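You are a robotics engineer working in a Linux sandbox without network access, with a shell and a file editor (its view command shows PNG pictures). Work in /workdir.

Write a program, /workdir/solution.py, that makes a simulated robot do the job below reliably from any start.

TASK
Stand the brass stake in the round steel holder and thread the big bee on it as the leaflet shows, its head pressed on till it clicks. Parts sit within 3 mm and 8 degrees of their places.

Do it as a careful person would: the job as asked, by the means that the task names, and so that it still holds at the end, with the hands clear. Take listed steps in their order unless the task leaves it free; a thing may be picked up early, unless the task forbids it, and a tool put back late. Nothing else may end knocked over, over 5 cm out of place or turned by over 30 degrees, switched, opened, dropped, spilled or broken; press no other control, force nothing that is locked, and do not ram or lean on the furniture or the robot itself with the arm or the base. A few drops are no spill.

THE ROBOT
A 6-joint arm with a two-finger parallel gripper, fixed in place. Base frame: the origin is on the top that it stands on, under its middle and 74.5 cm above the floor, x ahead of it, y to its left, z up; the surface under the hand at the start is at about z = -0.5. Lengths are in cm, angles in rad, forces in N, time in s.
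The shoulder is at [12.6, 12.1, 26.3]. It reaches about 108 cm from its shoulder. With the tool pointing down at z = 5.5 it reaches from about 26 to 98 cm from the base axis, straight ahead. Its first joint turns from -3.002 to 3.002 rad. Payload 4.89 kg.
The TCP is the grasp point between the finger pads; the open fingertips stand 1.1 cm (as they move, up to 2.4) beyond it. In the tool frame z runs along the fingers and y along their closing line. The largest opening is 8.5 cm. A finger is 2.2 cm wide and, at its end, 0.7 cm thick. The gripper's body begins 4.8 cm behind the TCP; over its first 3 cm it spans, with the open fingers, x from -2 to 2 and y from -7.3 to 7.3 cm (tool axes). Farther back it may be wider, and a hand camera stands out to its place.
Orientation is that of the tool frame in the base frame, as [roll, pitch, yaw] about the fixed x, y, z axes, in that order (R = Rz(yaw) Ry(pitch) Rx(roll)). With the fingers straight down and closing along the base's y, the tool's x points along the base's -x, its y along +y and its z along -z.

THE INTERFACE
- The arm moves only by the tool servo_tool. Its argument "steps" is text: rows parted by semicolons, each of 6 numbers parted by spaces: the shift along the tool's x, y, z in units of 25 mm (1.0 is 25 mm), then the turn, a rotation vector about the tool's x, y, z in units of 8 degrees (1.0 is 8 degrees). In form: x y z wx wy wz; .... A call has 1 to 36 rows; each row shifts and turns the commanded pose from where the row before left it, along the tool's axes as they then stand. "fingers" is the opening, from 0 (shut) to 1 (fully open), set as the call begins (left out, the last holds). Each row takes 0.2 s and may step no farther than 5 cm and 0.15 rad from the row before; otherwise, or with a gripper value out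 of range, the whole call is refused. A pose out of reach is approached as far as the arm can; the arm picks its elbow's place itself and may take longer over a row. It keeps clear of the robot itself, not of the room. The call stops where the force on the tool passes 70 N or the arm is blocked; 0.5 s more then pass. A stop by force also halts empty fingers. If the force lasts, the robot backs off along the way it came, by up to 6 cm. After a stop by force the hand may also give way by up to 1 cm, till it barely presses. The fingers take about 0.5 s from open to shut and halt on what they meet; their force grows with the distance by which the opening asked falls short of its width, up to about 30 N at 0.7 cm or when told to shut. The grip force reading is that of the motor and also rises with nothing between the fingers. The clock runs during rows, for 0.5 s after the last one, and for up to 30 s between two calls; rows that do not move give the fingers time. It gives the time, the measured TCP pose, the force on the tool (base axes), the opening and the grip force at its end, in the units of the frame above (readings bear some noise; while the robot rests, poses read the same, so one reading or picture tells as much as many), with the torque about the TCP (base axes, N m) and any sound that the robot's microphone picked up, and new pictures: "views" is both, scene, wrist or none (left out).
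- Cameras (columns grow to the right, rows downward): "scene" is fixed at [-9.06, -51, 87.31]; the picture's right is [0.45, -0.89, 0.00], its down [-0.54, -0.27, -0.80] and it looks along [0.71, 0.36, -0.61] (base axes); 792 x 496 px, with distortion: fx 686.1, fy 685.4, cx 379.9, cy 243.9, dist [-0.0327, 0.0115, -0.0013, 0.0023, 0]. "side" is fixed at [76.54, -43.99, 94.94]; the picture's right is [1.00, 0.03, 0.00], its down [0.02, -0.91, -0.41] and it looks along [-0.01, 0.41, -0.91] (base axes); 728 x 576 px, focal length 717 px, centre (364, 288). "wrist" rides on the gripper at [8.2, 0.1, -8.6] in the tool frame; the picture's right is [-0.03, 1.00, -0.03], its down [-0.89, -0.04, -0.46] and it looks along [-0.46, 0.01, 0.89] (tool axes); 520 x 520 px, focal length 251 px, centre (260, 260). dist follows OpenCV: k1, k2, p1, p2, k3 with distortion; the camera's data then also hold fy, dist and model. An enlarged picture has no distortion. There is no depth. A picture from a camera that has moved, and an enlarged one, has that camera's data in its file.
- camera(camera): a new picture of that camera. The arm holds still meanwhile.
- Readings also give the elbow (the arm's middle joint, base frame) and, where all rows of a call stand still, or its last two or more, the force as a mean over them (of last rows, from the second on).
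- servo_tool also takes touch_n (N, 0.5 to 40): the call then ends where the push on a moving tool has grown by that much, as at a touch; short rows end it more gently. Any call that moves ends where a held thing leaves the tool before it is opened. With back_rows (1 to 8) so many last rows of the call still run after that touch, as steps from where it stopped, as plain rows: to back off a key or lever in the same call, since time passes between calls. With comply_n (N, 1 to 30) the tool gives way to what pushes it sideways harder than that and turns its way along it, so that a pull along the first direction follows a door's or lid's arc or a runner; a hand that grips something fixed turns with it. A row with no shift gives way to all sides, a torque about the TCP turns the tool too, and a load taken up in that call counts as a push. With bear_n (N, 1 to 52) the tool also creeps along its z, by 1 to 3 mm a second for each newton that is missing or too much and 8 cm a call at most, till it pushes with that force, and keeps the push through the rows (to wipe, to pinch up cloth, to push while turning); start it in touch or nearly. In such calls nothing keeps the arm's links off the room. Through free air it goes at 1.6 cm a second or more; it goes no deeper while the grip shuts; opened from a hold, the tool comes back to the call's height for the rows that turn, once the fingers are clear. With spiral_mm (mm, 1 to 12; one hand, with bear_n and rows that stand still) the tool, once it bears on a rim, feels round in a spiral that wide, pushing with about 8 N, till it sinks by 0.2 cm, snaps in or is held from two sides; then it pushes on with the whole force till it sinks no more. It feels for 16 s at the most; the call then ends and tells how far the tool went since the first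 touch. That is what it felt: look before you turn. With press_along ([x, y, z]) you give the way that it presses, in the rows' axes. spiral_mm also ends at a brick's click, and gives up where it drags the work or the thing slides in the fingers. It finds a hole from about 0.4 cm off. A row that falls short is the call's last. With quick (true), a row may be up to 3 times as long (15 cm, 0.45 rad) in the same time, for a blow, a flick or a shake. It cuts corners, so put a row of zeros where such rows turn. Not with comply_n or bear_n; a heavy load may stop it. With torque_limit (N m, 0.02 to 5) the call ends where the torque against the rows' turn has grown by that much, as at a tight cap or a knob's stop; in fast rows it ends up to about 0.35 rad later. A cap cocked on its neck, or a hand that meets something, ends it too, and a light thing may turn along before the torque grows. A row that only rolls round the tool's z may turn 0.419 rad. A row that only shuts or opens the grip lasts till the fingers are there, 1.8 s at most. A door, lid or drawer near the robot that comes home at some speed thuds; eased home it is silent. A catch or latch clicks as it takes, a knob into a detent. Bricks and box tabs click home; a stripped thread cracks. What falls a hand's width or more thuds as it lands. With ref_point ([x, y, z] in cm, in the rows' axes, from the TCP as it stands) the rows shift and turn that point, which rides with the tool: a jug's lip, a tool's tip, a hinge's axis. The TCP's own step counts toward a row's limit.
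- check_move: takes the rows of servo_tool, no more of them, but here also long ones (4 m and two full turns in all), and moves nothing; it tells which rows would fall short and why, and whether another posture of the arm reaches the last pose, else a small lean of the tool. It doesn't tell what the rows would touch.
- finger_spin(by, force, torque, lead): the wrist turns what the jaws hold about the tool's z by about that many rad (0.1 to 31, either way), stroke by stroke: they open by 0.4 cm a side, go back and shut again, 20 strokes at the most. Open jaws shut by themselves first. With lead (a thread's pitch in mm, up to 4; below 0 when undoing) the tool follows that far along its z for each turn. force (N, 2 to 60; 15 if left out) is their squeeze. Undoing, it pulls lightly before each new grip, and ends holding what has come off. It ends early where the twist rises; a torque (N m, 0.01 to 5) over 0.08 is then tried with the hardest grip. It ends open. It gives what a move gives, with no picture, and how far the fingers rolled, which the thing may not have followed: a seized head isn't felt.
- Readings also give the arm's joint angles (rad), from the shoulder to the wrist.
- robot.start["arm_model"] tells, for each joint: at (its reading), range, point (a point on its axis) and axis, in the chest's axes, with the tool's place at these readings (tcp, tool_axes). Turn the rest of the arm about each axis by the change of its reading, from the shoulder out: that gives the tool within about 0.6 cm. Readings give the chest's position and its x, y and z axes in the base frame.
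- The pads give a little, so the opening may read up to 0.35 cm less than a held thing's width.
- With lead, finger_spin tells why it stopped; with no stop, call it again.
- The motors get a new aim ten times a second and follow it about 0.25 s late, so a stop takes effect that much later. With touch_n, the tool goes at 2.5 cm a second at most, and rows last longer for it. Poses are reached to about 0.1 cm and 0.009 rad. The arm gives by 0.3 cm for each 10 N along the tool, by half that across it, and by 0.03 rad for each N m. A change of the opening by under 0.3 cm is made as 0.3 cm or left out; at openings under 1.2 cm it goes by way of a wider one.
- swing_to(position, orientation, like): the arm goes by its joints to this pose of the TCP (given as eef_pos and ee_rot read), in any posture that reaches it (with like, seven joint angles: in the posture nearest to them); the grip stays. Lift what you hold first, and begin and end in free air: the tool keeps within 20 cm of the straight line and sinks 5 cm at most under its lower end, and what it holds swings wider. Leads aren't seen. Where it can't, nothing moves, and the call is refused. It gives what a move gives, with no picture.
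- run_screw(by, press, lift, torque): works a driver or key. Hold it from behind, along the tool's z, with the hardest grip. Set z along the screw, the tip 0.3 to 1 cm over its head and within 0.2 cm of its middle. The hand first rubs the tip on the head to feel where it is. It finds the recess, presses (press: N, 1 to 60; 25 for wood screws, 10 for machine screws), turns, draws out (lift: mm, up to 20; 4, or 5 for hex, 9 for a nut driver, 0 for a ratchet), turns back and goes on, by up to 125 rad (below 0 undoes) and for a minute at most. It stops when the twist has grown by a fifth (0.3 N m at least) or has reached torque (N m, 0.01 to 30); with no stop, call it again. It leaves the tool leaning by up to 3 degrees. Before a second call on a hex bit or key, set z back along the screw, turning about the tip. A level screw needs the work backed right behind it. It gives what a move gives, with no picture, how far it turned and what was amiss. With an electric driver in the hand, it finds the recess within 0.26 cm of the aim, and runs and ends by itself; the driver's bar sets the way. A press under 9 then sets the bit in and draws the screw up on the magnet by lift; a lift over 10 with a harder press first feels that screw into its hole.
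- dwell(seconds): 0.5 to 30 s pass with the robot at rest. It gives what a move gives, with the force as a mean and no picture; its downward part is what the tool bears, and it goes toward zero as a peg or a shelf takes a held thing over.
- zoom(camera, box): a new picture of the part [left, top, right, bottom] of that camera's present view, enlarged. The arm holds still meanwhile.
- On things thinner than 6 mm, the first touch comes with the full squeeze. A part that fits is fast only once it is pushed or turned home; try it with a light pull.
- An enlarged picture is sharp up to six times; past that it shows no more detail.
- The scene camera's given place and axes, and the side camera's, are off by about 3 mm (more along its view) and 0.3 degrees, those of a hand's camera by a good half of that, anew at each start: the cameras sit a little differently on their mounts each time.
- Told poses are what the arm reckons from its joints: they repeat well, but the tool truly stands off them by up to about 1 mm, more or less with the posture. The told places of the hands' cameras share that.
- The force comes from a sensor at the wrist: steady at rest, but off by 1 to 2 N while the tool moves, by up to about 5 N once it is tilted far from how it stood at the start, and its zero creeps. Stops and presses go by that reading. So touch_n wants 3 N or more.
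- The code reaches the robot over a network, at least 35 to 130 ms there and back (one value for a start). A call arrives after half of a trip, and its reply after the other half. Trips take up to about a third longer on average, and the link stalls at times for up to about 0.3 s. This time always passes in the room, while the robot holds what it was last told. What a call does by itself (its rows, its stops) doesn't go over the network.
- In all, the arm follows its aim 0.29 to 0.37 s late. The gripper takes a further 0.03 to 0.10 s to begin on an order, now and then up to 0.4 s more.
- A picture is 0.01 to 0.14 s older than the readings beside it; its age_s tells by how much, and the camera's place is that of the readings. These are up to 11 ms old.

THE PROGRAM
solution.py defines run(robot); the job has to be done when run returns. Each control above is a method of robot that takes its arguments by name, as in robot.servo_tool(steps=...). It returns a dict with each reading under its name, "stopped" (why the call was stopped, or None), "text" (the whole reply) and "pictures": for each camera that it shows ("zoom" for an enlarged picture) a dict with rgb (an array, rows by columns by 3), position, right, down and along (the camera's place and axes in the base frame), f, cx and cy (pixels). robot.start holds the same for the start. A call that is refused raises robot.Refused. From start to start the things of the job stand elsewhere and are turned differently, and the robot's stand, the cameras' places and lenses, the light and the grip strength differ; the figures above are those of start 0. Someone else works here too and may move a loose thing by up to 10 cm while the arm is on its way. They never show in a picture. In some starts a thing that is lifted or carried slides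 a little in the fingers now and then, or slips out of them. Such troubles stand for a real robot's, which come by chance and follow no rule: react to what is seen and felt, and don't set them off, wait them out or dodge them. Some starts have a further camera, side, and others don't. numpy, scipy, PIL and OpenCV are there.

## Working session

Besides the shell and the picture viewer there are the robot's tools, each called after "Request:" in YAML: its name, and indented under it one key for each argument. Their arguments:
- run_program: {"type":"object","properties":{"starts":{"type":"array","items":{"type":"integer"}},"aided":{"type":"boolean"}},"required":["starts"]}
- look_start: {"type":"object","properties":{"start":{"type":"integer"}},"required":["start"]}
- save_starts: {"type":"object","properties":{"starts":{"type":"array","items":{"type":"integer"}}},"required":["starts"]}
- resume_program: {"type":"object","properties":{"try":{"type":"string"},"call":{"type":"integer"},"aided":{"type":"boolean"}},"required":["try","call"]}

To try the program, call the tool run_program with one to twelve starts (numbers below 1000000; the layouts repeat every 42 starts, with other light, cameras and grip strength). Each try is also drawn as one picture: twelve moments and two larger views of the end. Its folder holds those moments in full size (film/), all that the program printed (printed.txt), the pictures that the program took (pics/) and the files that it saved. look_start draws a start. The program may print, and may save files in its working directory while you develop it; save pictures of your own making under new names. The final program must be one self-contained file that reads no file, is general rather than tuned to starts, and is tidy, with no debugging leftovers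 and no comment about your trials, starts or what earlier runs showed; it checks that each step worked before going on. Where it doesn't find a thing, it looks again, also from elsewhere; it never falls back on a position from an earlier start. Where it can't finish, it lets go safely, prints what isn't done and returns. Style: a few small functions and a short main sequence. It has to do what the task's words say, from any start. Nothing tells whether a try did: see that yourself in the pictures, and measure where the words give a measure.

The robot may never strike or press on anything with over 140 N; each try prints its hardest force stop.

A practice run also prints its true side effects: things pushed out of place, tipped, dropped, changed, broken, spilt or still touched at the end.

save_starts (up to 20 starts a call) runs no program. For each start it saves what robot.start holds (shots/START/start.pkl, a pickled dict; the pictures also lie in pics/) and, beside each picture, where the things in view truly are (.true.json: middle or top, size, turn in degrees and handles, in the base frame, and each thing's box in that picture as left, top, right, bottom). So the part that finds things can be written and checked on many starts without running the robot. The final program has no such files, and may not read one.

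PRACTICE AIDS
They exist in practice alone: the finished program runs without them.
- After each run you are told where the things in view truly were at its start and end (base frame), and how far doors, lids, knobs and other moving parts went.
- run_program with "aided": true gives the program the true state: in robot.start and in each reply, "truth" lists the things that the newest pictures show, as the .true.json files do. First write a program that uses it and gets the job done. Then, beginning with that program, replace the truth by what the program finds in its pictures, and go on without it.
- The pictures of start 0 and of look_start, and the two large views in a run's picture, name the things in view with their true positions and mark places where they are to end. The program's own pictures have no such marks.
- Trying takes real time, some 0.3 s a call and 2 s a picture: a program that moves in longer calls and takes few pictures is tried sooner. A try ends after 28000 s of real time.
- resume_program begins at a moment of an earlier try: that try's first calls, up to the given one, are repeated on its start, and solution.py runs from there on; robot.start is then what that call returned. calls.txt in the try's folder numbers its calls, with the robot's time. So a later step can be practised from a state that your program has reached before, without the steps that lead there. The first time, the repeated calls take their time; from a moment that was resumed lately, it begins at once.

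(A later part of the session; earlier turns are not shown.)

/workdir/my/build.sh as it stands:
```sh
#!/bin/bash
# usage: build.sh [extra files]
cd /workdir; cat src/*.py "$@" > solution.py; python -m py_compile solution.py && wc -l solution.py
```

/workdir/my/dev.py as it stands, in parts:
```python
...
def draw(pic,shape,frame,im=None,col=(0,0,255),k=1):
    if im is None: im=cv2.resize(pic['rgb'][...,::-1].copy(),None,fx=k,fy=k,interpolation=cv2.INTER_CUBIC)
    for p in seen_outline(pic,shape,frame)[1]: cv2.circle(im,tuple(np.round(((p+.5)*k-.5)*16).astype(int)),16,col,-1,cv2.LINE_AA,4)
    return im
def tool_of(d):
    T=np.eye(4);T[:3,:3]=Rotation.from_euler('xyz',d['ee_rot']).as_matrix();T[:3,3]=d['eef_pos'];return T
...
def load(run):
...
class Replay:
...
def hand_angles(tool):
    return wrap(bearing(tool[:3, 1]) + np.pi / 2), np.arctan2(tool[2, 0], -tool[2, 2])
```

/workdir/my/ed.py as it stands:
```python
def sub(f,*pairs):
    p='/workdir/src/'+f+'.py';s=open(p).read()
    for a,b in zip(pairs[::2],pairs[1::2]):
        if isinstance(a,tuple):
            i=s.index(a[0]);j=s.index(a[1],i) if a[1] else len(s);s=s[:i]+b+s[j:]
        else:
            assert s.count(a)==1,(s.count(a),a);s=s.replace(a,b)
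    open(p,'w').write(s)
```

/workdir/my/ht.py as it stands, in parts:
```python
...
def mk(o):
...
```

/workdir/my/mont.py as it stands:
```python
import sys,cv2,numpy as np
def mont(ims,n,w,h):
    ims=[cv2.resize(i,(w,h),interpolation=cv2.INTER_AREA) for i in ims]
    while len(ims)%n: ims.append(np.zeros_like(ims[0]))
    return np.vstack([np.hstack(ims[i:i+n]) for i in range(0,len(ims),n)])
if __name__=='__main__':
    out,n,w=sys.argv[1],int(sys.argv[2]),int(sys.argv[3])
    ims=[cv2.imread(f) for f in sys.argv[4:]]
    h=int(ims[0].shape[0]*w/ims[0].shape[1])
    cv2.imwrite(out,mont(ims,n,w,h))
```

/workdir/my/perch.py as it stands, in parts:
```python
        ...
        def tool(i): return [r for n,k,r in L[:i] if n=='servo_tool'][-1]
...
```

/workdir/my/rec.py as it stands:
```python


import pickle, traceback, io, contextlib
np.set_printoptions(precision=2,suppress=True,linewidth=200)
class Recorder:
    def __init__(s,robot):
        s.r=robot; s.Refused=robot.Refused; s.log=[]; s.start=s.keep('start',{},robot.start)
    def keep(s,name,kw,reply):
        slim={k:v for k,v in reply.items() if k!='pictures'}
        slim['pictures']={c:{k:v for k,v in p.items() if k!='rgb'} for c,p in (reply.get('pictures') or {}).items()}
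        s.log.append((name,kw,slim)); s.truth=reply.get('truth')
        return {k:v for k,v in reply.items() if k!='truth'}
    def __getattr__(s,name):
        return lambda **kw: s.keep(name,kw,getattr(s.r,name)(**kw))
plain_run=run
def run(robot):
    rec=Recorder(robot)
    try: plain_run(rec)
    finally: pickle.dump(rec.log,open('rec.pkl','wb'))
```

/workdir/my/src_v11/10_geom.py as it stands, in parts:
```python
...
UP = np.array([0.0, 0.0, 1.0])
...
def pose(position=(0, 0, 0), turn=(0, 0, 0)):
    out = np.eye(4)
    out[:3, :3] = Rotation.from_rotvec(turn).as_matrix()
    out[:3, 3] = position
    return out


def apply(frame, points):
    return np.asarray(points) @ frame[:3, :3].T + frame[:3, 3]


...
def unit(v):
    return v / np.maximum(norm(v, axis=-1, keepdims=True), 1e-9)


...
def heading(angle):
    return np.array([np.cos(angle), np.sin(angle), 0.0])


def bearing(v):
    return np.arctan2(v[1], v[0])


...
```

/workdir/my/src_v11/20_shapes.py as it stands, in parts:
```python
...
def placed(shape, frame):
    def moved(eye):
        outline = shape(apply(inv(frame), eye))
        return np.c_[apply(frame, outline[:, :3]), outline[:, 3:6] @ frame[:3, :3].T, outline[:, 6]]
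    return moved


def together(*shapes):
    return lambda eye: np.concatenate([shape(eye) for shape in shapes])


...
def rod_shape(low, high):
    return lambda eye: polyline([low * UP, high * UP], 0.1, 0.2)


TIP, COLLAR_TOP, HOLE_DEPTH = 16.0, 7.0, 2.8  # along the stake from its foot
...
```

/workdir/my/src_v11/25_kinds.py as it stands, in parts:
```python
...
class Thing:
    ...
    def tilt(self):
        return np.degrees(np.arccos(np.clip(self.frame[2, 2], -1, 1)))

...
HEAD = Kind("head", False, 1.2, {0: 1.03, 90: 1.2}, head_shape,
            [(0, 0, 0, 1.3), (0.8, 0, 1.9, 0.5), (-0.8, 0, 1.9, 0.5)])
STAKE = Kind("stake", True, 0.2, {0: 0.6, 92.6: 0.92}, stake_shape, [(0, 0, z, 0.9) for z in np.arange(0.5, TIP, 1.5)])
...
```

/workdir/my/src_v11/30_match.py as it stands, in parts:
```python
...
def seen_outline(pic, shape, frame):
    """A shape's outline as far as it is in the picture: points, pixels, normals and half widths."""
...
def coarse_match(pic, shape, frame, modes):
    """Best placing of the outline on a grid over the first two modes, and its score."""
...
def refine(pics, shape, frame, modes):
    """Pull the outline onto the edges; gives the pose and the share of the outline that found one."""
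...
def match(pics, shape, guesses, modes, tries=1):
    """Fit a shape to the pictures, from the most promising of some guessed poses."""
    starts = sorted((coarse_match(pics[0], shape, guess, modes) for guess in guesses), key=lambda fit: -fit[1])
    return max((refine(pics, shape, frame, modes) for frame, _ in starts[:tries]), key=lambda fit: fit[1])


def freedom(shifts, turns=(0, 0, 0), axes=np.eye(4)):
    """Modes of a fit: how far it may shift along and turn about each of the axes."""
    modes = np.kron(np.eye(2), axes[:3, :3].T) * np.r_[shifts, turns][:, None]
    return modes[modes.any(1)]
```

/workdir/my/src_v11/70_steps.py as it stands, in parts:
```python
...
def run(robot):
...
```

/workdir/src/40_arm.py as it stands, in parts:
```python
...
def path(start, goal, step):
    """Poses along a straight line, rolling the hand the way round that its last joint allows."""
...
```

```bash
cd /workdir/my; cat > t3.py <<'E'
from dev import *
S=pickle.load(open('st9.pkl','rb'))
o=S[1];pics=o['pics'];T=o['tool'];F=T@o['H'];piv=T@pose(1.5*UP)
loose = freedom((0.7, 0.1, 0.3), (0.02, 0.06, 0.02), piv)[[0, 4, 1, 2, 3, 5]]
shape=placed(STAKE.shape,inv(piv)@F)
ims=[]
for a in (-6,-4,-2,0,2,4,6):
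    c=apply(F,8*UP);G=pose(c)@pose(turn=np.radians(a)*T[:3,1])@pose(-c)@piv
    cf,cs=coarse_match(pics[0],shape,G,loose)
    f,q=refine(pics,shape,G,loose);W=f@inv(piv)@F
    print(a,round(cs,3),(cf@inv(piv)@F)[:3,3],round(q,2),W[:3,3],np.degrees(np.arccos(W[2,2])).round(1),[len(seen_outline(p,shape,f)[0]) for p in pics])
    if a in(-4,0,4): ims.append(draw(pics[0],shape,f,k=2)[60:800,380:680])
cv2.imwrite('o.png',np.hstack(ims))
E
python t3.py
```

```text
-6 0.601 [ 24.665 -97.976   4.747] 0.68 [ 24.738 -98.466   4.282] 4.4 [489, 494]
-4 0.605 [ 24.627 -97.764   4.751] 0.73 [ 24.641 -97.847   4.478] 0.5 [485, 461]
-2 0.61 [ 24.613 -97.684   4.689] 0.75 [ 24.626 -97.736   4.507] 0.2 [485, 455]
0 0.61 [ 24.629 -97.774   4.566] 0.76 [ 24.626 -97.734   4.475] 0.5 [484, 456]
2 0.62 [ 24.517 -97.152   4.771] 0.76 [ 24.626 -97.732   4.44 ] 0.7 [485, 456]
4 0.609 [ 24.528 -97.217   4.657] 0.71 [ 24.551 -97.251   4.559] 4.3 [498, 448]
6 0.619 [ 24.539 -97.278   4.531] 0.7 [ 24.552 -97.255   4.491] 4.7 [498, 450]
```

View /workdir/my/o.png

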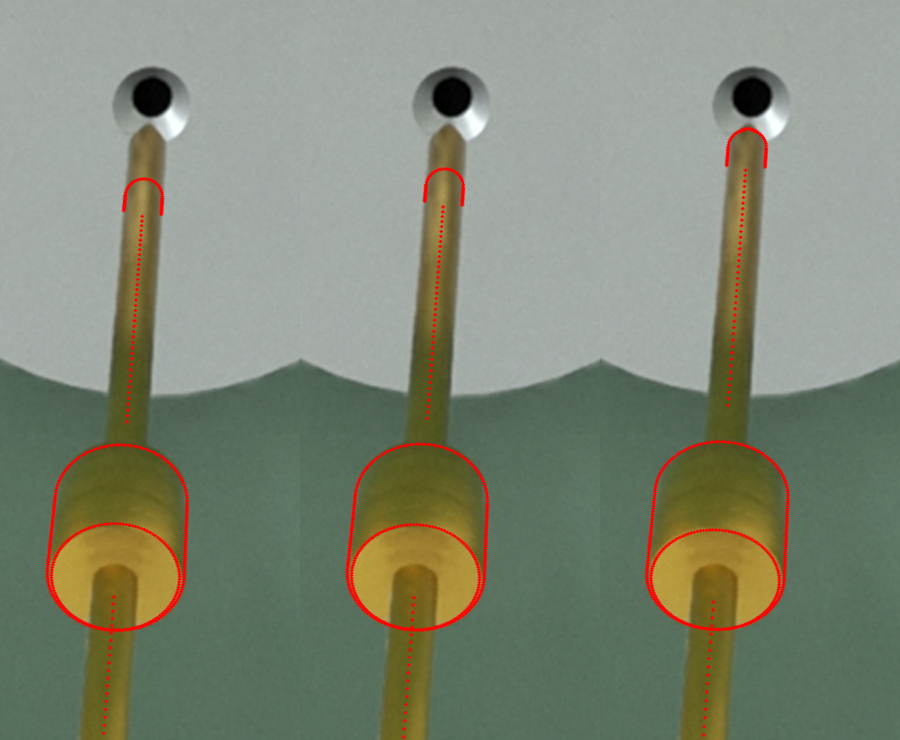

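```bash
cd /workdir/my; cat > mkst.py <<'E'
from dev import *
D=[]
for d in sorted(glob.glob('../runs/*/rec.pkl')):
    run_=d.split('/')[2]
    if int(run_[:3])<34: continue
    L=pickle.load(open(d,'rb'));dd=os.path.dirname(d)
    Z=sorted(glob.glob(dd+'/pics/*_zoom.png'),key=lambda f:int(os.path.basename(f).split('_')[0]));zi=[i for i,e in enumerate(L) if e[0]=='zoom']
    if len(Z)!=len(zi) or len(zi)<3: continue
    f=dict(zip(zi,Z));P=lambda i:(L[i][2]['pictures']['zoom'],f[i])
    for i in zi:
        if i+1 in f and i+2 in f and i+3 not in f and L[i-1][0]=='servo_tool' and .3<L[i-1][2]['grip_width']<.5:
            t=[t for t in L[i+1][2].get('truth') or [] if t['name']=='brass stake']
            if t: D.append(dict(run=run_,i=i,tool=tool_of(L[i-1][2]),w=.4,caltool=tool_of(L[zi[0]-1][2]),cal=[P(zi[0]),P(zi[1])],pics=[P(i+1),P(i+2)],t=t[0]))
pickle.dump(D,open('stk.pkl','wb'));print(len(D))
import collections
print(collections.Counter(o['t']['tilt'] for o in D));print([k for k in collections.Counter(o['run'] for o in D).items() if k[1]>1])
E
python mkst.py
```

```text
55
Counter({0: 28, 1: 20, 5: 4, 2: 2, 4: 1})
[('053_start999999', 6)]
```

```bash
cd /workdir/my; cat > stt.py <<'E'
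"""held stake test: foot position after sight_held from tipped guesses"""
from dev import *
import dev,multiprocessing as mp
from ht import mk
D=pickle.load(open('stk.pkl','rb'))
def one(o):
    arm,q=mk(o);t=o['t'];out=[]
    for e in (0,4,-4):
        F=pose(t['centre'],np.radians(e)*arm.tool[:3,1])@pose(-8*UP);H=inv(arm.tool)@F;H[1,3]=0
        arm.held=Thing(STAKE,H);q+=o['pics'];ok=sight_held(arm);W=arm.tool@arm.held.frame
        out.append((W[:3,3]-t['centre'])@unit(np.cross(arm.tool[:3,1],UP)) if ok else np.nan)
    return '%s %d tilt %d lean %.0f'%(o['run'],o['i'],t['tilt'],np.degrees(hand_angles(arm.tool)[1])),np.array(out),t['tilt']
if __name__=='__main__':
    R=mp.Pool(2).map(one,D)
    for n,(a,e,t) in enumerate(R):
        if not abs(e).max()<.3 or t>1: print(n,a,e.round(2))
    E=np.array([r[1] for r in R if r[2]==0]);print('mean',np.nanmean(E,0).round(2),'rms',np.sqrt(np.nanmean(E**2,0)).round(2))
E
time python stt.py; cp -r ../src src_v12; cat > e.py <<'E'
from ed import sub
sub('20_shapes','stake_shape = together(stake_top_shape, rod_shape(0.6, 4.6), placed(point_shape, pose(turn=(np.pi, 0, 0))))','stake_shape = together(stake_top_shape, rod_shape(0.6, 4.6), foot_shape)',
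 'tip_shape = placed(point_shape, pose(TIP * UP))\n','tip_shape = placed(point_shape, pose(TIP * UP))\nfoot_shape = placed(point_shape, pose(turn=(np.pi, 0, 0)))\n')
sub('70_steps','def sight_held(arm):','''def tip_by_foot(pic, stake, tool):
    """A held stake's pose, tipped about its collar to where its foot shows."""
    collar = pose(COLLAR_TOP * UP)
    modes = np.kron((0, 1), [0.12 * tool[:3, 1], 0.02 * np.cross(tool[:3, 1], stake[:3, 2])])
    seen, quality = match([pic], placed(foot_shape, inv(collar)), [stake @ collar], modes)
    return seen @ inv(collar) if quality > 0.6 else stake


def sight_held(arm):''',
'''    if quality > 0.35:
        arm.held.frame = inv(arm.tool) @ seen @ inv(pivot) @ thing.frame
''','''    if quality > 0.35:
        frame = seen @ inv(pivot) @ thing.frame
        arm.held.frame = inv(arm.tool) @ (tip_by_foot(pics[0], frame, arm.tool) if kind is STAKE else frame)
''')
E
python e.py; time python stt.py
```

```text
2 045_start217 69 tilt 0 lean -30 [0.03 0.1  0.56]
3 045_start231 118 tilt 0 lean -30 [-0.05  0.02  0.3 ]
4 045_start237 100 tilt 0 lean -20 [0.05 0.16 0.43]
5 045_start244 81 tilt 0 lean -10 [ 0.01 -0.    0.31]
6 045_start251 93 tilt 0 lean -20 [-0.01  0.04  0.41]
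7 045_start259 70 tilt 2 lean -30 [ 0.38 -0.    0.64]
9 047_start301 69 tilt 0 lean -30 [0.05 0.11 0.46]
12 047_start304 145 tilt 1 lean -10 [ 0.04 -0.05  0.39]
13 047_start305 61 tilt 0 lean -0 [0.03 0.03 0.31]
15 047_start307 108 tilt 1 lean 0 [0.04 0.01 0.37]
16 047_start308 87 tilt 0 lean -10 [-0.05 -0.44  0.15]
17 047_start309 69 tilt 1 lean -10 [0.06 0.07 0.38]
19 047_start311 107 tilt 0 lean 0 [0.08 0.03 0.39]
22 048_start312 81 tilt 1 lean 1 [ 0.04 -0.59  0.2 ]
25 048_start315 65 tilt 1 lean -30 [0.02 0.07 0.51]
26 048_start316 66 tilt 0 lean 1 [0.03 0.27 0.36]
27 048_start317 88 tilt 0 lean -10 [0.13 0.   0.45]
28 048_start318 64 tilt 2 lean 3 [-0.12 -0.59  0.14]
29 048_start319 113 tilt 0 lean -10 [0.16 0.18 0.54]
31 048_start321 69 tilt 0 lean -30 [0.1  0.14 0.57]
33 049_start308 82 tilt 0 lean -10 [-0.07 -0.46  0.14]
34 049_start322 68 tilt 1 lean 1 [ 0.   -0.02  0.36]
37 049_start5 104 tilt 0 lean -20 [0.08 0.16 0.45]
39 053_start12345 63 tilt 0 lean 1 [ 0.26 -0.    0.41]
42 053_start34567 66 tilt 1 lean 0 [0.07 0.09 0.41]
43 053_start45678 65 tilt 1 lean 1 [0.25 0.   0.45]
44 053_start56789 151 tilt 1 lean -19 [0.21 0.06 0.41]
45 053_start67890 101 tilt 0 lean 0 [ 0.08 -0.11  0.39]
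46 053_start7013 99 tilt 1 lean -19 [-0.    0.03  0.35]
47 053_start78901 94 tilt 1 lean -10 [-0.01 -0.    0.31]
48 053_start89012 80 tilt 1 lean -9 [-0.1  -0.43  0.2 ]
49 053_start999999 124 tilt 4 lean -27 [ 0.   -0.39  0.25]
50 053_start999999 130 tilt 5 lean -27 [-0.13 -0.46  0.1 ]
51 053_start999999 136 tilt 5 lean -27 [-0.2  -0.46  0.12]
52 053_start999999 142 tilt 5 lean -28 [-0.06 -0.66  0.21]
53 053_start999999 148 tilt 5 lean -28 [-0.16 -0.44  0.16]
54 053_start999999 245 tilt 0 lean 63 [ 0.11 -0.53  0.63]
mean [ 0.03 -0.03  0.34] rms [0.09 0.19 0.37]
Still running in the background as job /tmp/bash_jobs.1000/e0913c17aa7d (pid 14035).
real	8m44.767s
user	16m34.572s
sys	0m41.076s
```

```bash
awk '/^mean/{c++; if(c==1) next} c>=1' /tmp/bash_jobs.1000/e0913c17aa7d/stdout; ps aux --sort=-%cpu | head -4 | cut -c1-150
```

```text
0 045_start202 78 tilt 1 lean -9 [-0.76 -0.89 -0.18]
7 045_start259 70 tilt 2 lean -30 [0.38 0.38 0.36]
8 047_start300 67 tilt 1 lean 0 [-0.75 -0.75 -0.06]
14 047_start306 49 tilt 1 lean 0 [-0.82 -0.67 -0.06]
15 047_start307 108 tilt 1 lean 0 [0.04 0.01 0.38]
18 047_start310 69 tilt 1 lean 1 [-0.64  0.11 -0.64]
19 047_start311 107 tilt 0 lean 0 [ 0.08 -0.56  0.07]
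21 048_start308 226 tilt 0 lean -0 [-0.87 -0.87 -0.06]
22 048_start312 81 tilt 1 lean 1 [ 0.04 -0.59 -0.6 ]
23 048_start313 77 tilt 0 lean 1 [-0.7  -0.66 -0.06]
24 048_start314 79 tilt 1 lean 0 [ 0.04 -0.8  -0.64]
26 048_start316 66 tilt 0 lean 1 [-0.61  0.34  0.32]
28 048_start318 64 tilt 2 lean 3 [-0.12 -0.59  0.14]
34 049_start322 68 tilt 1 lean 1 [-0.79 -0.8  -0.  ]
35 049_start323 75 tilt 0 lean 1 [-0.04 -0.77 -0.04]
38 051_start4224 63 tilt 0 lean 1 [-0.89 -0.9  -0.75]
39 053_start12345 63 tilt 0 lean 1 [ 0.07 -0.66  0.07]
41 053_start23456 82 tilt 0 lean 0 [ 0.04 -0.53 -0.58]
42 053_start34567 66 tilt 1 lean 0 [-0.76 -0.74  0.07]
43 053_start45678 65 tilt 1 lean 1 [-0.51 -0.66  0.12]
45 053_start67890 101 tilt 0 lean 0 [-0.69 -0.69  0.08]
48 053_start89012 80 tilt 1 lean -9 [-0.88 -1.02 -0.11]
49 053_start999999 124 tilt 4 lean -27 [-0.52 -0.39 -0.55]
50 053_start999999 130 tilt 5 lean -27 [-0.67 -1.17 -0.7 ]
51 053_start999999 136 tilt 5 lean -27 [-0.69 -0.46 -0.7 ]
52 053_start999999 142 tilt 5 lean -28 [-0.62 -0.66 -0.65]
53 053_start999999 148 tilt 5 lean -28 [-0.7  -0.44 -0.72]
54 053_start999999 245 tilt 0 lean 63 [0.11 0.29 0.63]
mean [-0.11 -0.15 -0.  ] rms [0.33 0.4  0.23]
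USER       PID %CPU %MEM    VSZ   RSS TTY      STAT START   TIME COMMAND
root         1  0.4  0.3  66980 14460 ?        S<Ll 00:05   2:56 /process_api --firecracker-init --addr 0.0.0.0:2024 --max-ws-buffer-size 32768 --bloc
root      7519  0.3  0.0      0     0 ?        I    05:38   1:20 [kdamond.0]
```

```bash
cd /workdir/my; cp src_v12/*.py ../src/; cat > e.py <<'E'
from ed import sub
sub('70_steps','''    for attempt in range(5):
        if bench.stake:
''','''    for shift, quarter in ((0, 0), (0, 0), (doubt, 2), (doubt, 0), (0.2, 1), (0.2, 3)):
        if bench.stake:
''',
'''        aside = 0.2 * heading(2.1 * attempt) * (attempt > 1)
''','''        aside = shift * heading(bearing(arm.tool[:3, 0]) + quarter * np.pi / 2)
''',
'''    entry = HOLE_DEPTH if kind is STAKE else TIP + kind.rests[0] - seat[2, 3]
''','''    entry = HOLE_DEPTH if kind is STAKE else TIP + kind.rests[0] - seat[2, 3]
    doubt = 0.45 if kind is STAKE else 0.2  # about its lower end, toward and away from the camera
''')
E
python e.py; cd ..; my/build.sh my/rec.py; diff -r src my/src_v12
```

```text
1394 solution.py
diff -r src/70_steps.py my/src_v12/70_steps.py
229d228
<     doubt = 0.45 if kind is STAKE else 0.2  # about its lower end, toward and away from the camera
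235c234
<     for shift, quarter in ((0, 0), (0, 0), (doubt, 2), (doubt, 0), (0.2, 1), (0.2, 3)):
---
>     for attempt in range(5):
242c241
<         aside = shift * heading(bearing(arm.tool[:3, 0]) + quarter * np.pi / 2)
---
>         aside = 0.2 * heading(2.1 * attempt) * (attempt > 1)
```

Request:
run_program:
  starts: [4231,999999,25,44]
  aided: true

```text
start 4231: the program ran to its end; ended at 648 s after 430 calls; force stops 0; side effects: none; picture: runs/054_start4231/film.png
truly, at the start (base frame, cm): round steel holder middle [13.9, -70.3, 1.4], turned -70.0 degrees; brass stake middle [1.6, -73.6, 8.2], turned -76.0 degrees; tapered tail bead middle [20.3, -76.3, 0.7], turned -70.0 degrees; flat bead middle [-5.0, -56.4, 0.2], turned 88.0 degrees; flat bead middle [12.8, -58.3, 0.2], turned -80.0 degrees; flat bead middle [-1.4, -65.4, 0.2], turned 24.0 degrees; pair of large wings middle [13.7, -89.8, 0.3], turned 110.0 degrees; barrel bead middle [18.1, -64.3, 0.5], turned 35.0 degrees; bee head middle [9.4, -77.3, 0.9], turned -17.0 degrees; cutter leaflet middle [31.3, -28.1, 12.9], turned -86.0 degrees; round punch middle [14.2, -19.9, 2.7], turned -86.0 degrees; round punch middle [9.6, -20.3, 2.7], turned -86.0 degrees; can strip middle [13.9, -37.6, 0.9], turned -68.0 degrees; strip rest middle [13.9, -37.6, 0.3], turned -68.0 degrees; round punch middle [5.0, -20.7, 2.7], turned -86.0 degrees; punch stand middle [2.7, -20.8, 0.5], turned -86.0 degrees
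truly, at the end (base frame, cm): round steel holder middle [13.9, -70.3, 1.4], turned -70.0 degrees; brass stake middle [14.0, -70.4, 8.3], turned -66.0 degrees; tapered tail bead middle [14.0, -70.5, 8.2], turned -72.0 degrees; flat bead middle [14.1, -70.5, 9.8], turned 25.0 degrees; flat bead middle [14.1, -70.5, 10.9], turned -69.0 degrees; flat bead middle [14.1, -70.6, 12.0], turned 24.0 degrees; pair of large wings middle [13.3, -70.6, 13.2], turned 90.0 degrees; barrel bead middle [14.2, -70.6, 14.4], turned 56.0 degrees; bee head middle [18.8, -54.9, 0.6], turned -22.0 degrees; bee leaflet middle [35.3, -78.0, 12.9], turned -88.0 degrees; wooden stake rest middle [1.6, -73.9, 1.2], turned -109.0 degrees; thumb nut middle [7.1, -53.1, 0.4], turned 20.0 degrees; thumb nut middle [-0.1, -52.7, 0.4], turned 5.0 degrees
Setback: no grasp suits the head.
Setback: no grasp suits the head.
Setback: no grasp suits the head.
Setback: no grasp suits the head.
Setback: no grasp suits the head.
Setback: no grasp suits the head.
Setback: no grasp suits the head.
Setback: no grasp suits the head.
Not done: the head could not be put in its place. Not in place: head.

start 999999: the program ran to its end; ended at 659 s after 353 calls; force stops 0; side effects: none; picture: runs/054_start999999/film.png
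truly, at the start (base frame, cm): round steel holder middle [24.7, -97.7, 1.3], turned 162.0 degrees; brass stake middle [17.8, -74.8, 8.2], turned -41.0 degrees; tapered tail bead middle [25.6, -67.5, 0.6], turned 156.0 degrees; flat bead middle [16.1, -66.6, 0.2], turned 36.0 degrees; flat bead middle [29.9, -72.3, 0.2], turned 30.0 degrees; flat bead middle [12.4, -57.5, 0.2], turned -100.0 degrees; pair of large wings middle [6.9, -64.5, 0.2], turned 83.0 degrees; barrel bead middle [21.6, -54.3, 0.4], turned -97.0 degrees; bee head middle [29.4, -81.1, 0.8], turned -161.0 degrees; thumb nut middle [6.2, -54.5, 0.3], turned 15.0 degrees; thumb nut middle [14.8, -51.8, 0.3], turned -26.0 degrees; guide plate middle [-2.9, -40.0, 0.3], turned -75.0 degrees; cutter die middle [9.2, -35.3, 2.1], turned -79.0 degrees; can strip middle [17.8, -35.0, 0.8], turned -75.0 degrees; strip rest middle [17.8, -35.0, 0.2], turned -75.0 degrees; round punch middle [-3.0, -21.1, 2.6], turned -79.0 degrees
truly, at the end (base frame, cm): round steel holder middle [24.7, -97.7, 1.3], turned 162.0 degrees; brass stake middle [22.6, -91.3, 2.2], turned -15.0 degrees; tapered tail bead middle [25.6, -67.5, 0.6], turned 156.0 degrees; flat bead middle [16.1, -66.6, 0.2], turned 36.0 degrees; flat bead middle [29.9, -72.3, 0.2], turned 30.0 degrees; flat bead middle [12.4, -57.5, 0.2], turned -100.0 degrees; pair of large wings middle [6.9, -64.5, 0.2], turned 83.0 degrees; barrel bead middle [21.6, -54.3, 0.4], turned -97.0 degrees; bee head middle [27.0, -60.0, 1.3], turned 94.0 degrees; wooden stake rest middle [17.8, -75.0, 1.1], turned -56.0 degrees; bee leaflet middle [44.6, -70.0, 12.9], turned -79.0 degrees
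Setback: the stake slipped out of the fingers.
Setback: the stake is no longer where it was seen.
Setback: the stake is no longer where it was seen.
Setback: the stake is no longer where it was seen.
Setback: the fingers met something on their way to the stake.
Setback: the stake is no longer where it was seen.
Setback: the stake is no longer where it was seen.
Setback: the fingers missed the stake.
Not done: the stake could not be put in its place. Not in place: stake, tail bead, yellow flat bead, black flat bead, yellow flat bead, pair of wings, barrel bead, head.

start 25: the program ran to its end; ended at 449 s after 277 calls; force stops 0; side effects: none; picture: runs/054_start25/film.png
truly, at the start (base frame, cm): round steel holder middle [3.7, -88.7, 1.7], turned 72.0 degrees; brass stake middle [19.4, -91.7, 8.6], turned -112.0 degrees; tapered tail bead middle [29.2, -64.6, 1.0], turned -171.0 degrees; flat bead middle [13.3, -89.7, 0.5], turned -6.0 degrees; flat bead middle [16.3, -75.4, 0.5], turned -180.0 degrees; flat bead middle [9.0, -97.4, 0.5], turned 52.0 degrees; pair of large wings middle [4.3, -80.5, 0.6], turned 19.0 degrees; barrel bead middle [12.2, -69.8, 0.8], turned -150.0 degrees; bee head middle [13.8, -81.0, 1.2], turned 167.0 degrees; cutter die middle [9.5, -46.5, 2.5], turned -86.0 degrees; guide plate middle [-4.4, -47.9, 0.7], turned -90.0 degrees; round punch middle [5.0, -30.3, 3.0], turned -86.0 degrees; round punch middle [0.4, -30.6, 3.0], turned -86.0 degrees; round punch middle [9.6, -29.9, 3.0], turned -86.0 degrees; round punch middle [-4.2, -31.0, 3.0], turned -86.0 degrees; can strip middle [20.5, -45.3, 1.2], turned -78.0 degrees
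truly, at the end (base frame, cm): round steel holder middle [3.7, -88.7, 1.7], turned 72.0 degrees; brass stake middle [3.4, -88.7, 8.6], turned -129.0 degrees; tapered tail bead middle [3.4, -88.7, 8.5], turned 152.0 degrees; flat bead middle [3.2, -88.7, 12.3], turned -54.0 degrees; flat bead middle [3.3, -88.7, 11.2], turned 172.0 degrees; flat bead middle [3.3, -88.8, 10.1], turned -155.0 degrees; pair of large wings middle [4.1, -88.9, 13.5], turned -99.0 degrees; barrel bead middle [3.2, -88.7, 14.7], turned -148.0 degrees; bee head middle [3.1, -88.7, 17.2], turned -95.0 degrees; thumb nut middle [9.3, -61.5, 0.7], turned -41.0 degrees; wooden stake rest middle [19.4, -91.5, 1.5], turned -77.0 degrees; thumb nut middle [19.9, -62.7, 0.7], turned 20.0 degrees; bee leaflet middle [37.8, -88.6, 13.2], turned -88.0 degrees; guide plate middle [-4.4, -47.9, 0.7], turned -90.0 degrees; cutter die middle [9.5, -46.5, 2.5], turned -86.0 degrees

start 44: the program ran to its end; ended at 481 s after 280 calls; force stops 0; side effects: none; picture: runs/054_start44/film.png
truly, at the start (base frame, cm): round steel holder middle [-1.9, -71.7, 1.3], turned 119.0 degrees; brass stake middle [8.1, -85.7, 8.2], turned -58.0 degrees; tapered tail bead middle [-2.3, -91.6, 0.6], turned 94.0 degrees; flat bead middle [23.4, -88.5, 0.1], turned -43.0 degrees; flat bead middle [15.7, -73.0, 0.1], turned -172.0 degrees; flat bead middle [22.6, -65.4, 0.1], turned -166.0 degrees; pair of large wings middle [12.8, -77.9, 0.2], turned 0.0 degrees; barrel bead middle [2.5, -89.2, 0.4], turned -56.0 degrees; bee head middle [10.7, -70.2, 0.8], turned -107.0 degrees; cutter leaflet middle [34.7, -37.9, 12.8], turned -88.0 degrees; can strip middle [18.1, -45.6, 0.8], turned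 -88.0 degrees; strip rest middle [18.1, -45.6, 0.2], turned -88.0 degrees; round punch middle [17.9, -29.0, 2.6], turned -88.0 degrees; cutter die middle [9.0, -45.8, 2.1], turned -86.0 degrees; round punch middle [13.4, -29.2, 2.6], turned -88.0 degrees; round punch middle [8.8, -29.4, 2.6], turned -88.0 degrees
truly, at the end (base frame, cm): round steel holder middle [-1.9, -71.7, 1.3], turned 119.0 degrees; brass stake middle [-2.2, -71.7, 8.2], turned -65.0 degrees; tapered tail bead middle [-2.1, -71.6, 8.2], turned -40.0 degrees; flat bead middle [-2.2, -71.6, 9.7], turned 47.0 degrees; flat bead middle [-2.2, -71.6, 10.8], turned 178.0 degrees; flat bead middle [-2.3, -71.6, 11.9], turned -179.0 degrees; pair of large wings middle [-3.1, -71.5, 13.0], turned 81.0 degrees; barrel bead middle [-2.4, -71.6, 14.3], turned 22.0 degrees; bee head middle [-2.5, -71.7, 16.9], turned 79.0 degrees; wooden stake rest middle [7.9, -85.8, 1.1], turned -55.0 degrees; thumb nut middle [13.0, -63.6, 0.3], turned -13.0 degrees; thumb nut middle [1.1, -60.7, 0.3], turned 6.0 degrees; bee leaflet middle [37.2, -83.6, 12.8], turned -89.0 degrees; cutter die middle [9.0, -45.8, 2.1], turned -86.0 degrees; can strip middle [18.1, -45.6, 0.8], turned -88.0 degrees; guide plate middle [-2.9, -46.3, 0.3], turned -88.0 degrees
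```

View /workdir/runs/054_start4231/film.png

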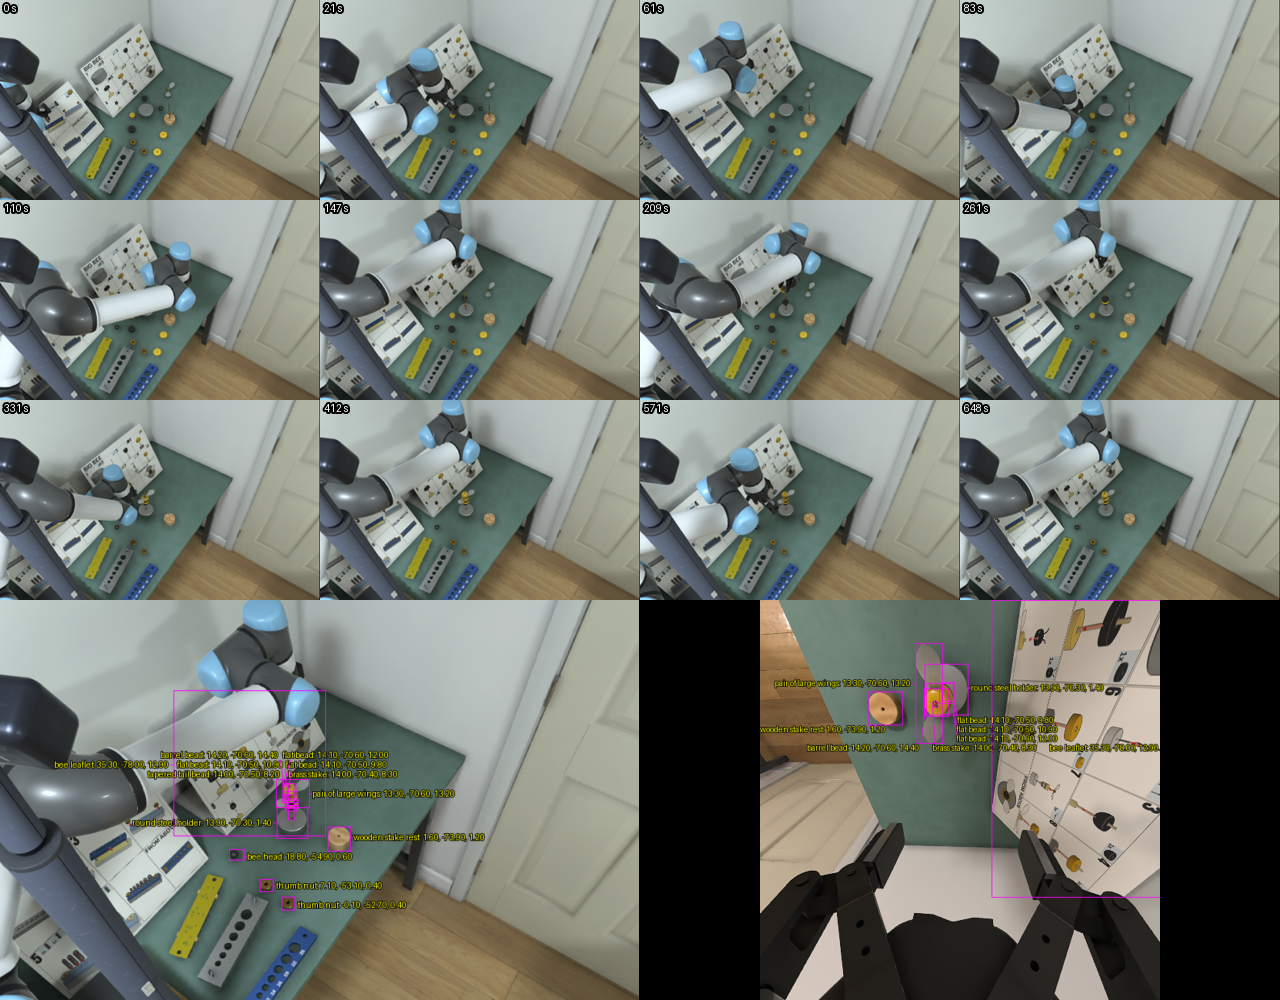

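```bash
cd /workdir/my; cat > tr.py <<'E'
"""tr.py RUN name: calls at which a thing's true pose changed"""
import sys,pickle,glob
L=pickle.load(open(glob.glob(f'/workdir/runs/{sys.argv[1]}')[0]+'/rec.pkl','rb'));last=None
for i,(n,k,r) in enumerate(L):
    for t in (r.get('truth') or []) if r['pictures'] else []:
        if sys.argv[2] in t['name']:
            v=(t['centre'],t['yaw'],t['tilt'])
            if v!=last: print(i,*v)
            last=v
E
python tr.py 054_start4231 'bee head'; python tr.py 054_start999999 'brass stake'
```

```text
0 [9.4, -77.3, 0.9] -17.0 90
48 [19.2, -54.6, 2.8] -17.0 90
56 [18.8, -54.9, 0.6] -22.0 108
0 [17.8, -74.8, 8.2] -41.0 2
63 [17.7, -74.7, 11.7] -41.0 2
70 [22.6, -91.3, 2.2] -15.0 72
```

```bash
cd /workdir/my; cat ../src/25_kinds.py; cat ../src/45_finding.py; python calls.py 054_start4231 40 62 head | cut -c1-170
```

```text
# ---------------------------------------------------------------- the things of the job

@dataclass(eq=False)
class Kind:
    name: str
    warm: bool  # yellow, brass or wood rather than black or grey
    radius: float
    rests: dict  # for each tilt in degrees at which it can rest, the height of its origin
    shape: object
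    balls: list  # (x, y, z, radius) that enclose it

    def resting(self, tilt, spot=0):
        return pose(spot + self.rests[tilt] * UP, (np.radians(tilt), 0, 0))


@dataclass(eq=False)
class Thing:
    kind: Kind
    frame: np.ndarray
    quality: float = 1.0

    def tilt(self):
        return np.degrees(np.arccos(np.clip(self.frame[2, 2], -1, 1)))

    def lies(self):
        return 15 < self.tilt() < 165

    def is_planted(self):
        return self.kind is STAKE and not self.lies()

    def rest_height(self):
        return self.kind.rests[min(self.kind.rests, key=lambda tilt: abs(tilt - self.tilt()))]

    def grip_point(self):
        along = 0 if self.kind is not STAKE else COLLAR_TOP + 2 if self.lies() else TIP - 1.5
        return apply(self.frame, along * UP)

    def carried_by(self, frame):
        return Thing(self.kind, frame @ self.frame)


def balls_of(things):
    return np.array([[*apply(t.frame, ball[:3]), ball[3]] for t in things for ball in t.kind.balls]).reshape(-1, 4)


def round_kind(name, warm, rests, profile, rims):
    radius = max(r for _, r in profile)
    return Kind(name, warm, radius, rests, turned(profile, rims), [(0, 0, 0, np.hypot(radius, 0.8 * rests[0]))])


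FLAT_PROFILE = both_ends([(0.4, 1.8), (0.503, 1.755)])
FLAT = {0: 0.55, 90: 1.8}, FLAT_PROFILE, both_ends([(0.503, 1.755)] + bore(0.55))
YELLOW = round_kind("yellow flat bead", True, *FLAT)
BLACK = round_kind("black flat bead", False, *FLAT)
BARREL = round_kind("barrel bead", True, {0: 0.8, 90: 1.45}, both_ends([(0.405, 1.45), (0.682, 1.333)]),
                    both_ends([(0.682, 1.333)] + bore(0.8)))
TAIL = round_kind("tail bead", False, {0: 1.0, 49: 1.27, 87: 1.55, 180: 1.0},
                  [(-1, 0.815), (-0.51, 1.24), (-0.11, 1.47), (0.19, 1.566), (0.9, 1.6), (1, 1.5)],
                  [(1, 1.5), (-1, 0.815), (-1, 0.34)] + bore(1))
NUT = round_kind("thumb nut", True, {0: 0.7}, both_ends([(0.7, 1.4)]), [(0.7, 0.45)])
REST = round_kind("stake rest", True, {0: 1.5}, both_ends([(1.5, 2.8)]), [(1.5, 2.8)])
HOLDER = round_kind("holder", False, {0: 1.7}, [(1.55, 3.8), (1.7, 3.65)], [(1.7, 0.43), (1.5, 0.22)])
WINGS = Kind("pair of wings", False, 0.7, {0: 0.53}, wings_shape,
             [(0, 0, 0, 0.9), (2.2, 0.6, 0, 1.3), (-2.2, 0.6, 0, 1.3), (3.8, 0.9, 0.3, 1.75), (-3.8, 0.9, 0.3, 1.75)])
HEAD = Kind("head", False, 1.2, {0: 1.03, 90: 1.2}, head_shape,
            [(0, 0, 0, 1.3), (0.8, 0, 1.9, 0.5), (-0.8, 0, 1.9, 0.5)])
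STAKE = Kind("stake", True, 0.2, {0: 0.6, 92.6: 0.92}, stake_shape, [(0, 0, z, 0.9) for z in np.arange(0.5, TIP, 1.5)])
LEAFLET_ORDER = [STAKE, TAIL, YELLOW, BLACK, YELLOW, WINGS, BARREL, HEAD]


# ---------------------------------------------------------------- recognising things

GLARE = 5.45  # the brightness at which colours wash out


def tones(pic):
    """Per pixel, on a log scale: how green, how warm and how bright it is."""
    logs = np.log(cv2.GaussianBlur(pic["rgb"].astype(np.float32), (0, 0), 1.0) + 8)
    return logs @ np.float32([[-0.5, 1, 1 / 3], [1, 0, 1 / 3], [-0.5, -1, 1 / 3]])


def table_tone(tone):
    """How green a pixel has to be to show the table rather than something grey, and how warm the table is."""
    pale = tone[(abs(tone[..., 1] - np.percentile(tone[..., 1], 30)) < 0.22) & (tone[..., 2] < GLARE)]
    grey, green = np.percentile(pale[:, 0], (15, 97))
    for _ in range(3):
        greener = pale[:, 0] > (grey + green) / 2
        grey, green = np.median(pale[~greener, 0]), np.median(pale[greener, 0])
    if not green - grey > 0.04:
        raise Trouble("the table is not in view")
    return grey + 0.55 * (green - grey), np.median(pale[greener, 1])


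def ground_masks(pic):
    """Where a picture shows the green table top, and where the wooden floor."""
    tone = tones(pic)
    green, warm = table_tone(tone)
    table = (tone[..., 0] > green) & (abs(tone[..., 1] - warm) < 0.27) & (tone[..., 2] < GLARE)
    floor = cv2.morphologyEx(np.uint8(tone[..., 1] > warm + 0.4), cv2.MORPH_OPEN, np.ones((45, 45)))
    return np.uint8(table), cv2.dilate(floor, np.ones((7, 7)))


def spun(frame, count):
    """A pose turned about the vertical in equal steps."""
    return [nudged(frame, np.r_[0, 0, 0, 0, 0, 2 * np.pi * i / count]) for i in range(count)]


YAWS = np.array(spun(np.eye(4), 90))
HEAD_TURNS = {tilt: np.concatenate([YAWS @ pose(turn=(np.radians(tilt), 0, 0)) @ roll
                                    for roll in (YAWS[::3] if tilt else YAWS[:1])]) for tilt in (0, 35, 72, 90, 108)}


def head_poses(pic, centre):
    """For each tilt of a head at this place, the pose whose brass feelers and white eyes fit best, and how well."""
    size = int(0.4 * pic["f"] / norm(centre - pic["position"]))
    thin = cv2.morphologyEx(tones(pic), cv2.MORPH_TOPHAT, np.ones((size, size)))
    thin = cv2.dilate(thin, np.ones((size // 8 * 2 + 1,) * 2))
    toward = unit(pic["position"] - centre)
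    for tilt, turns in HEAD_TURNS.items():
        feelers, eyes = (points @ turns[:, :3, :3].transpose(0, 2, 1) for points in (FEELERS[::3, :3], EYES))
        in_view = (feelers @ toward > 0) | (norm(np.cross(feelers, toward), axis=-1) > 1.2)
        brass = np.minimum(sample(thin, project(pic, centre + feelers))[..., 1] / 0.35, 1) - 0.4
        white = np.minimum(sample(thin, project(pic, centre + eyes))[..., 2] / 0.8, 1) - 0.45
        score = (brass * in_view).mean(1) + 0.5 * (white * (eyes @ toward > 0.2)).mean(1)
        yield shifted(turns[score.argmax()], centre), score.max() + 0.08 * (tilt in HEAD.rests)


def locate_head(pic, guess, spread):
    frame, _ = match([pic], ball_shape, [guess], freedom(spread))
    for _ in range(2):
        fits = []
        for start, score in head_poses(pic, frame[:3, 3]):
            modes = np.r_[freedom(spread, (0, 0, 0.1)), freedom((0, 0, 0), (0, 0, 0.2), start)]
            fits.append((*refine([pic], head_shape, start, modes), score))
        frame, quality, _ = max(fits, key=lambda fit: fit[1] + fit[2])
    return Thing(HEAD, frame, quality)


def is_warm(pic, centre, radius, table):
    rings = centre + np.array([circle(0, share * radius) for share in (0.4, 0.55, 0.7)])
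    return np.median(sample(tones(pic), project(pic, rings))[..., 1]) > table[1] + 0.4


def locate(pic, kind, guesses, spread):
    """Fit a thing that rests on the table, within `spread` of one of the guessed poses."""
    if kind is HEAD:
        return locate_head(pic, guesses[0], spread)
    swivel = 0.15 if kind is WINGS or Thing(kind, guesses[0]).lies() else 0
    return Thing(kind, *match([pic], kind.shape, guesses, freedom(spread, (0, 0, swivel))))


def resting_poses(kind, tilt, spot):
    """How a thing may lie if a patch of it shows at this spot of the table."""
    frame = kind.resting(tilt, spot)
    if kind is WINGS:
        return [turn @ pose((x, -0.9, 0)) for turn in spun(frame, 90) for x in (3.7, -3.7)]
    if kind is STAKE:
        return [shifted(turn, turn[:3, 2] * [-6.4, -6.4, 0]) for turn in spun(frame, 180)]
    return spun(frame, 24 if tilt % 180 else 1)


def credit(thing):
    """How much a fit counts: beads seldom lie on their sides, and a knurled nut never fits quite well."""
    return thing.quality - 0.08 * (thing.tilt() > 15 and thing.kind is not HEAD) + 0.1 * (thing.kind is NUT)


def recognise(pic, spot, size, table, sought, height_doubt):
    """The thing that best explains a patch on the table, if any does. A sought one may have tumbled."""
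    warm, found = is_warm(pic, spot + UP, size, table), []
    options = [(kind, 0) for kind in (YELLOW, BLACK, BARREL, TAIL, WINGS, HEAD, NUT, REST, HOLDER)]
    options += [(sought, tilt) for tilt in sought.rests if tilt] if sought else []
    for kind, tilt in options:
        if kind.warm == warm and -0.9 < max(kind.radius, 1.2) - size < (1.3 if tilt else 0.9):
            spread = 0.45 if kind.radius < 1 else 1.3
            found.append(locate(pic, kind, resting_poses(kind, tilt, spot), (spread, spread, height_doubt)))
    found = [t for t in found if t.quality > 0.35 and abs(t.frame[2, 3] - t.rest_height() - spot[2]) < 2]
    return max(found, key=credit, default=None)


def socket_of(base):
    """Pose of a stake that stands upright in the rest or the holder."""
    return pose(base.frame[:3, 3] + (STAKE.rests[0] - base.rest_height()) * UP)


SWAY = np.r_[freedom((0, 0, 0), (0.075, 0.075, 0)), freedom((0.1, 0.1, 0.2))]


def stake_standing_in(pic, base):
    stake = Thing(STAKE, *match([pic], stake_top_shape, [socket_of(base)], SWAY))
    return [stake] if stake.quality > 0.35 else []


40 60.9 11  [19.4, -53.96, 31.05] [0.2, 0.8, -1.3] 1.98  
41 64.7 15 {'fingers': 0.46} [9.68, -76.92, 7.12] [0.0, 1.5, -0.6] 3.95  
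42 zoom [('bee head', [9.4, -77.3, 0.9], -17.0, 90)]
43 66.7 2 {'touch_n': 10} [9.64, -76.65, 5.65] [1.1, 0.8, -0.6] 3.95  
44 69.1 2 {'touch_n': 5} [9.61, -76.65, 2.12] [0.2, 0.9, 0.7] 3.95  
45 70.5 2 {'fingers': 0.0} [9.61, -76.65, 2.12] [0.0, 0.8, 1.1] 2.36  
46 72.2 5  [9.64, -76.66, 5.66] [-0.1, 0.6, -0.8] 2.36  
47 76.0 15  [19.36, -53.98, 4.1] [0.3, 2.1, -0.7] 2.36  
48 zoom [('bee head', [19.2, -54.6, 2.8], -17.0, 90)]
49 77.5 2  [19.43, -53.94, 4.08] [0.1, 1.7, -0.1] 2.36  
50 79.2 2 {'touch_n': 4} [19.45, -53.92, 2.18] [0.5, 1.4, -0.3] 2.36  
51 80.6 2 {'fingers': 0.46} [19.45, -53.92, 2.18] [0.3, 1.4, -0.1] 3.88  
52 82.6 6  [19.46, -53.97, 6.5] [-0.5, 0.2, -1.4] 3.88  
53 85.3 8  [19.59, -53.98, 31.02] [0.4, 0.9, -1.2] 3.88  
54 87.7 8 {'fingers': 0.46} [18.98, -55.59, 30.99] [2.0, 3.4, -3.2] 3.88  
55 98.3 8 {'touch_n': 10} [19.09, -55.51, 7.09] [2.8, 3.8, -2.2] 3.88  
56 zoom [('bee head', [18.8, -54.9, 0.6], -22.0, 108)]
57 103.9 8  [19.1, -55.44, 31.03] [2.5, 3.5, -2.1] 3.88  
58 107.1 12 {'fingers': 0.22} [1.58, -73.4, 19.74] [1.0, 0.3, -0.2] 1.86  
59 108.5 3  [6.72, -76.27, 21.28] [-0.2, 1.4, -1.5] 1.86  
60 zoom [('bee head', [18.8, -54.9, 0.6], -22.0, 108)]
61 110.1 4  [-3.07, -74.5, 21.31] [0.7, 0.8, -0.6] 1.86  
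62 zoom [('bee head', [18.8, -54.9, 0.6], -22.0, 108)]
```

```bash
cd /workdir/my; cat > t2.py <<'E'
from dev import *
import dev
R=Replay('054_start4231')
orig=dev.plan
def pl(bench,thing,early):
    r=orig(bench,thing,early)
    if thing.kind is HEAD:
        print(R.i,thing.frame[:3,3],thing.frame[:3,2],thing.frame[:3,0],thing.tilt(),None if r[0] is None else np.degrees(r[0]),None if r[1] is None else (r[1][:3,3],r[1][:3,2]))
        if r[0] is None:
            pickle.dump((dict(bench.__dict__,arm=None,variations=None,things=[(t.kind.name,t.frame) for t in bench.things]),thing.frame),open('b4231.pkl','wb'));raise Replay.End
    return r
dev.plan=pl
try: dev.run(R)
except Replay.End as e: print(e)
E
time OMP_NUM_THREADS=1 OPENBLAS_NUM_THREADS=1 python t2.py
```

```text
39 [  9.718 -76.913   0.808] [-0.288 -0.958  0.001] [ 0.956 -0.288  0.05 ] 89.95178353730364 [180.   0.] (array([ 19.5  , -54.   ,   0.808]), array([-0.288, -0.958,  0.001]))
52 [ 19.5   -54.      0.808] [-0.288 -0.958  0.001] [ 0.956 -0.288  0.05 ] 89.95178353730364 [180.  50.] (array([ 19.5  , -54.   ,   0.638]), array([0., 0., 1.]))
56 [ 18.954 -54.239   0.808] [-0.25  -0.918 -0.308] [ 0.859 -0.357  0.367] 107.9373442266179 None None

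real	0m24.255s
user	0m23.684s
sys	0m0.637s
```

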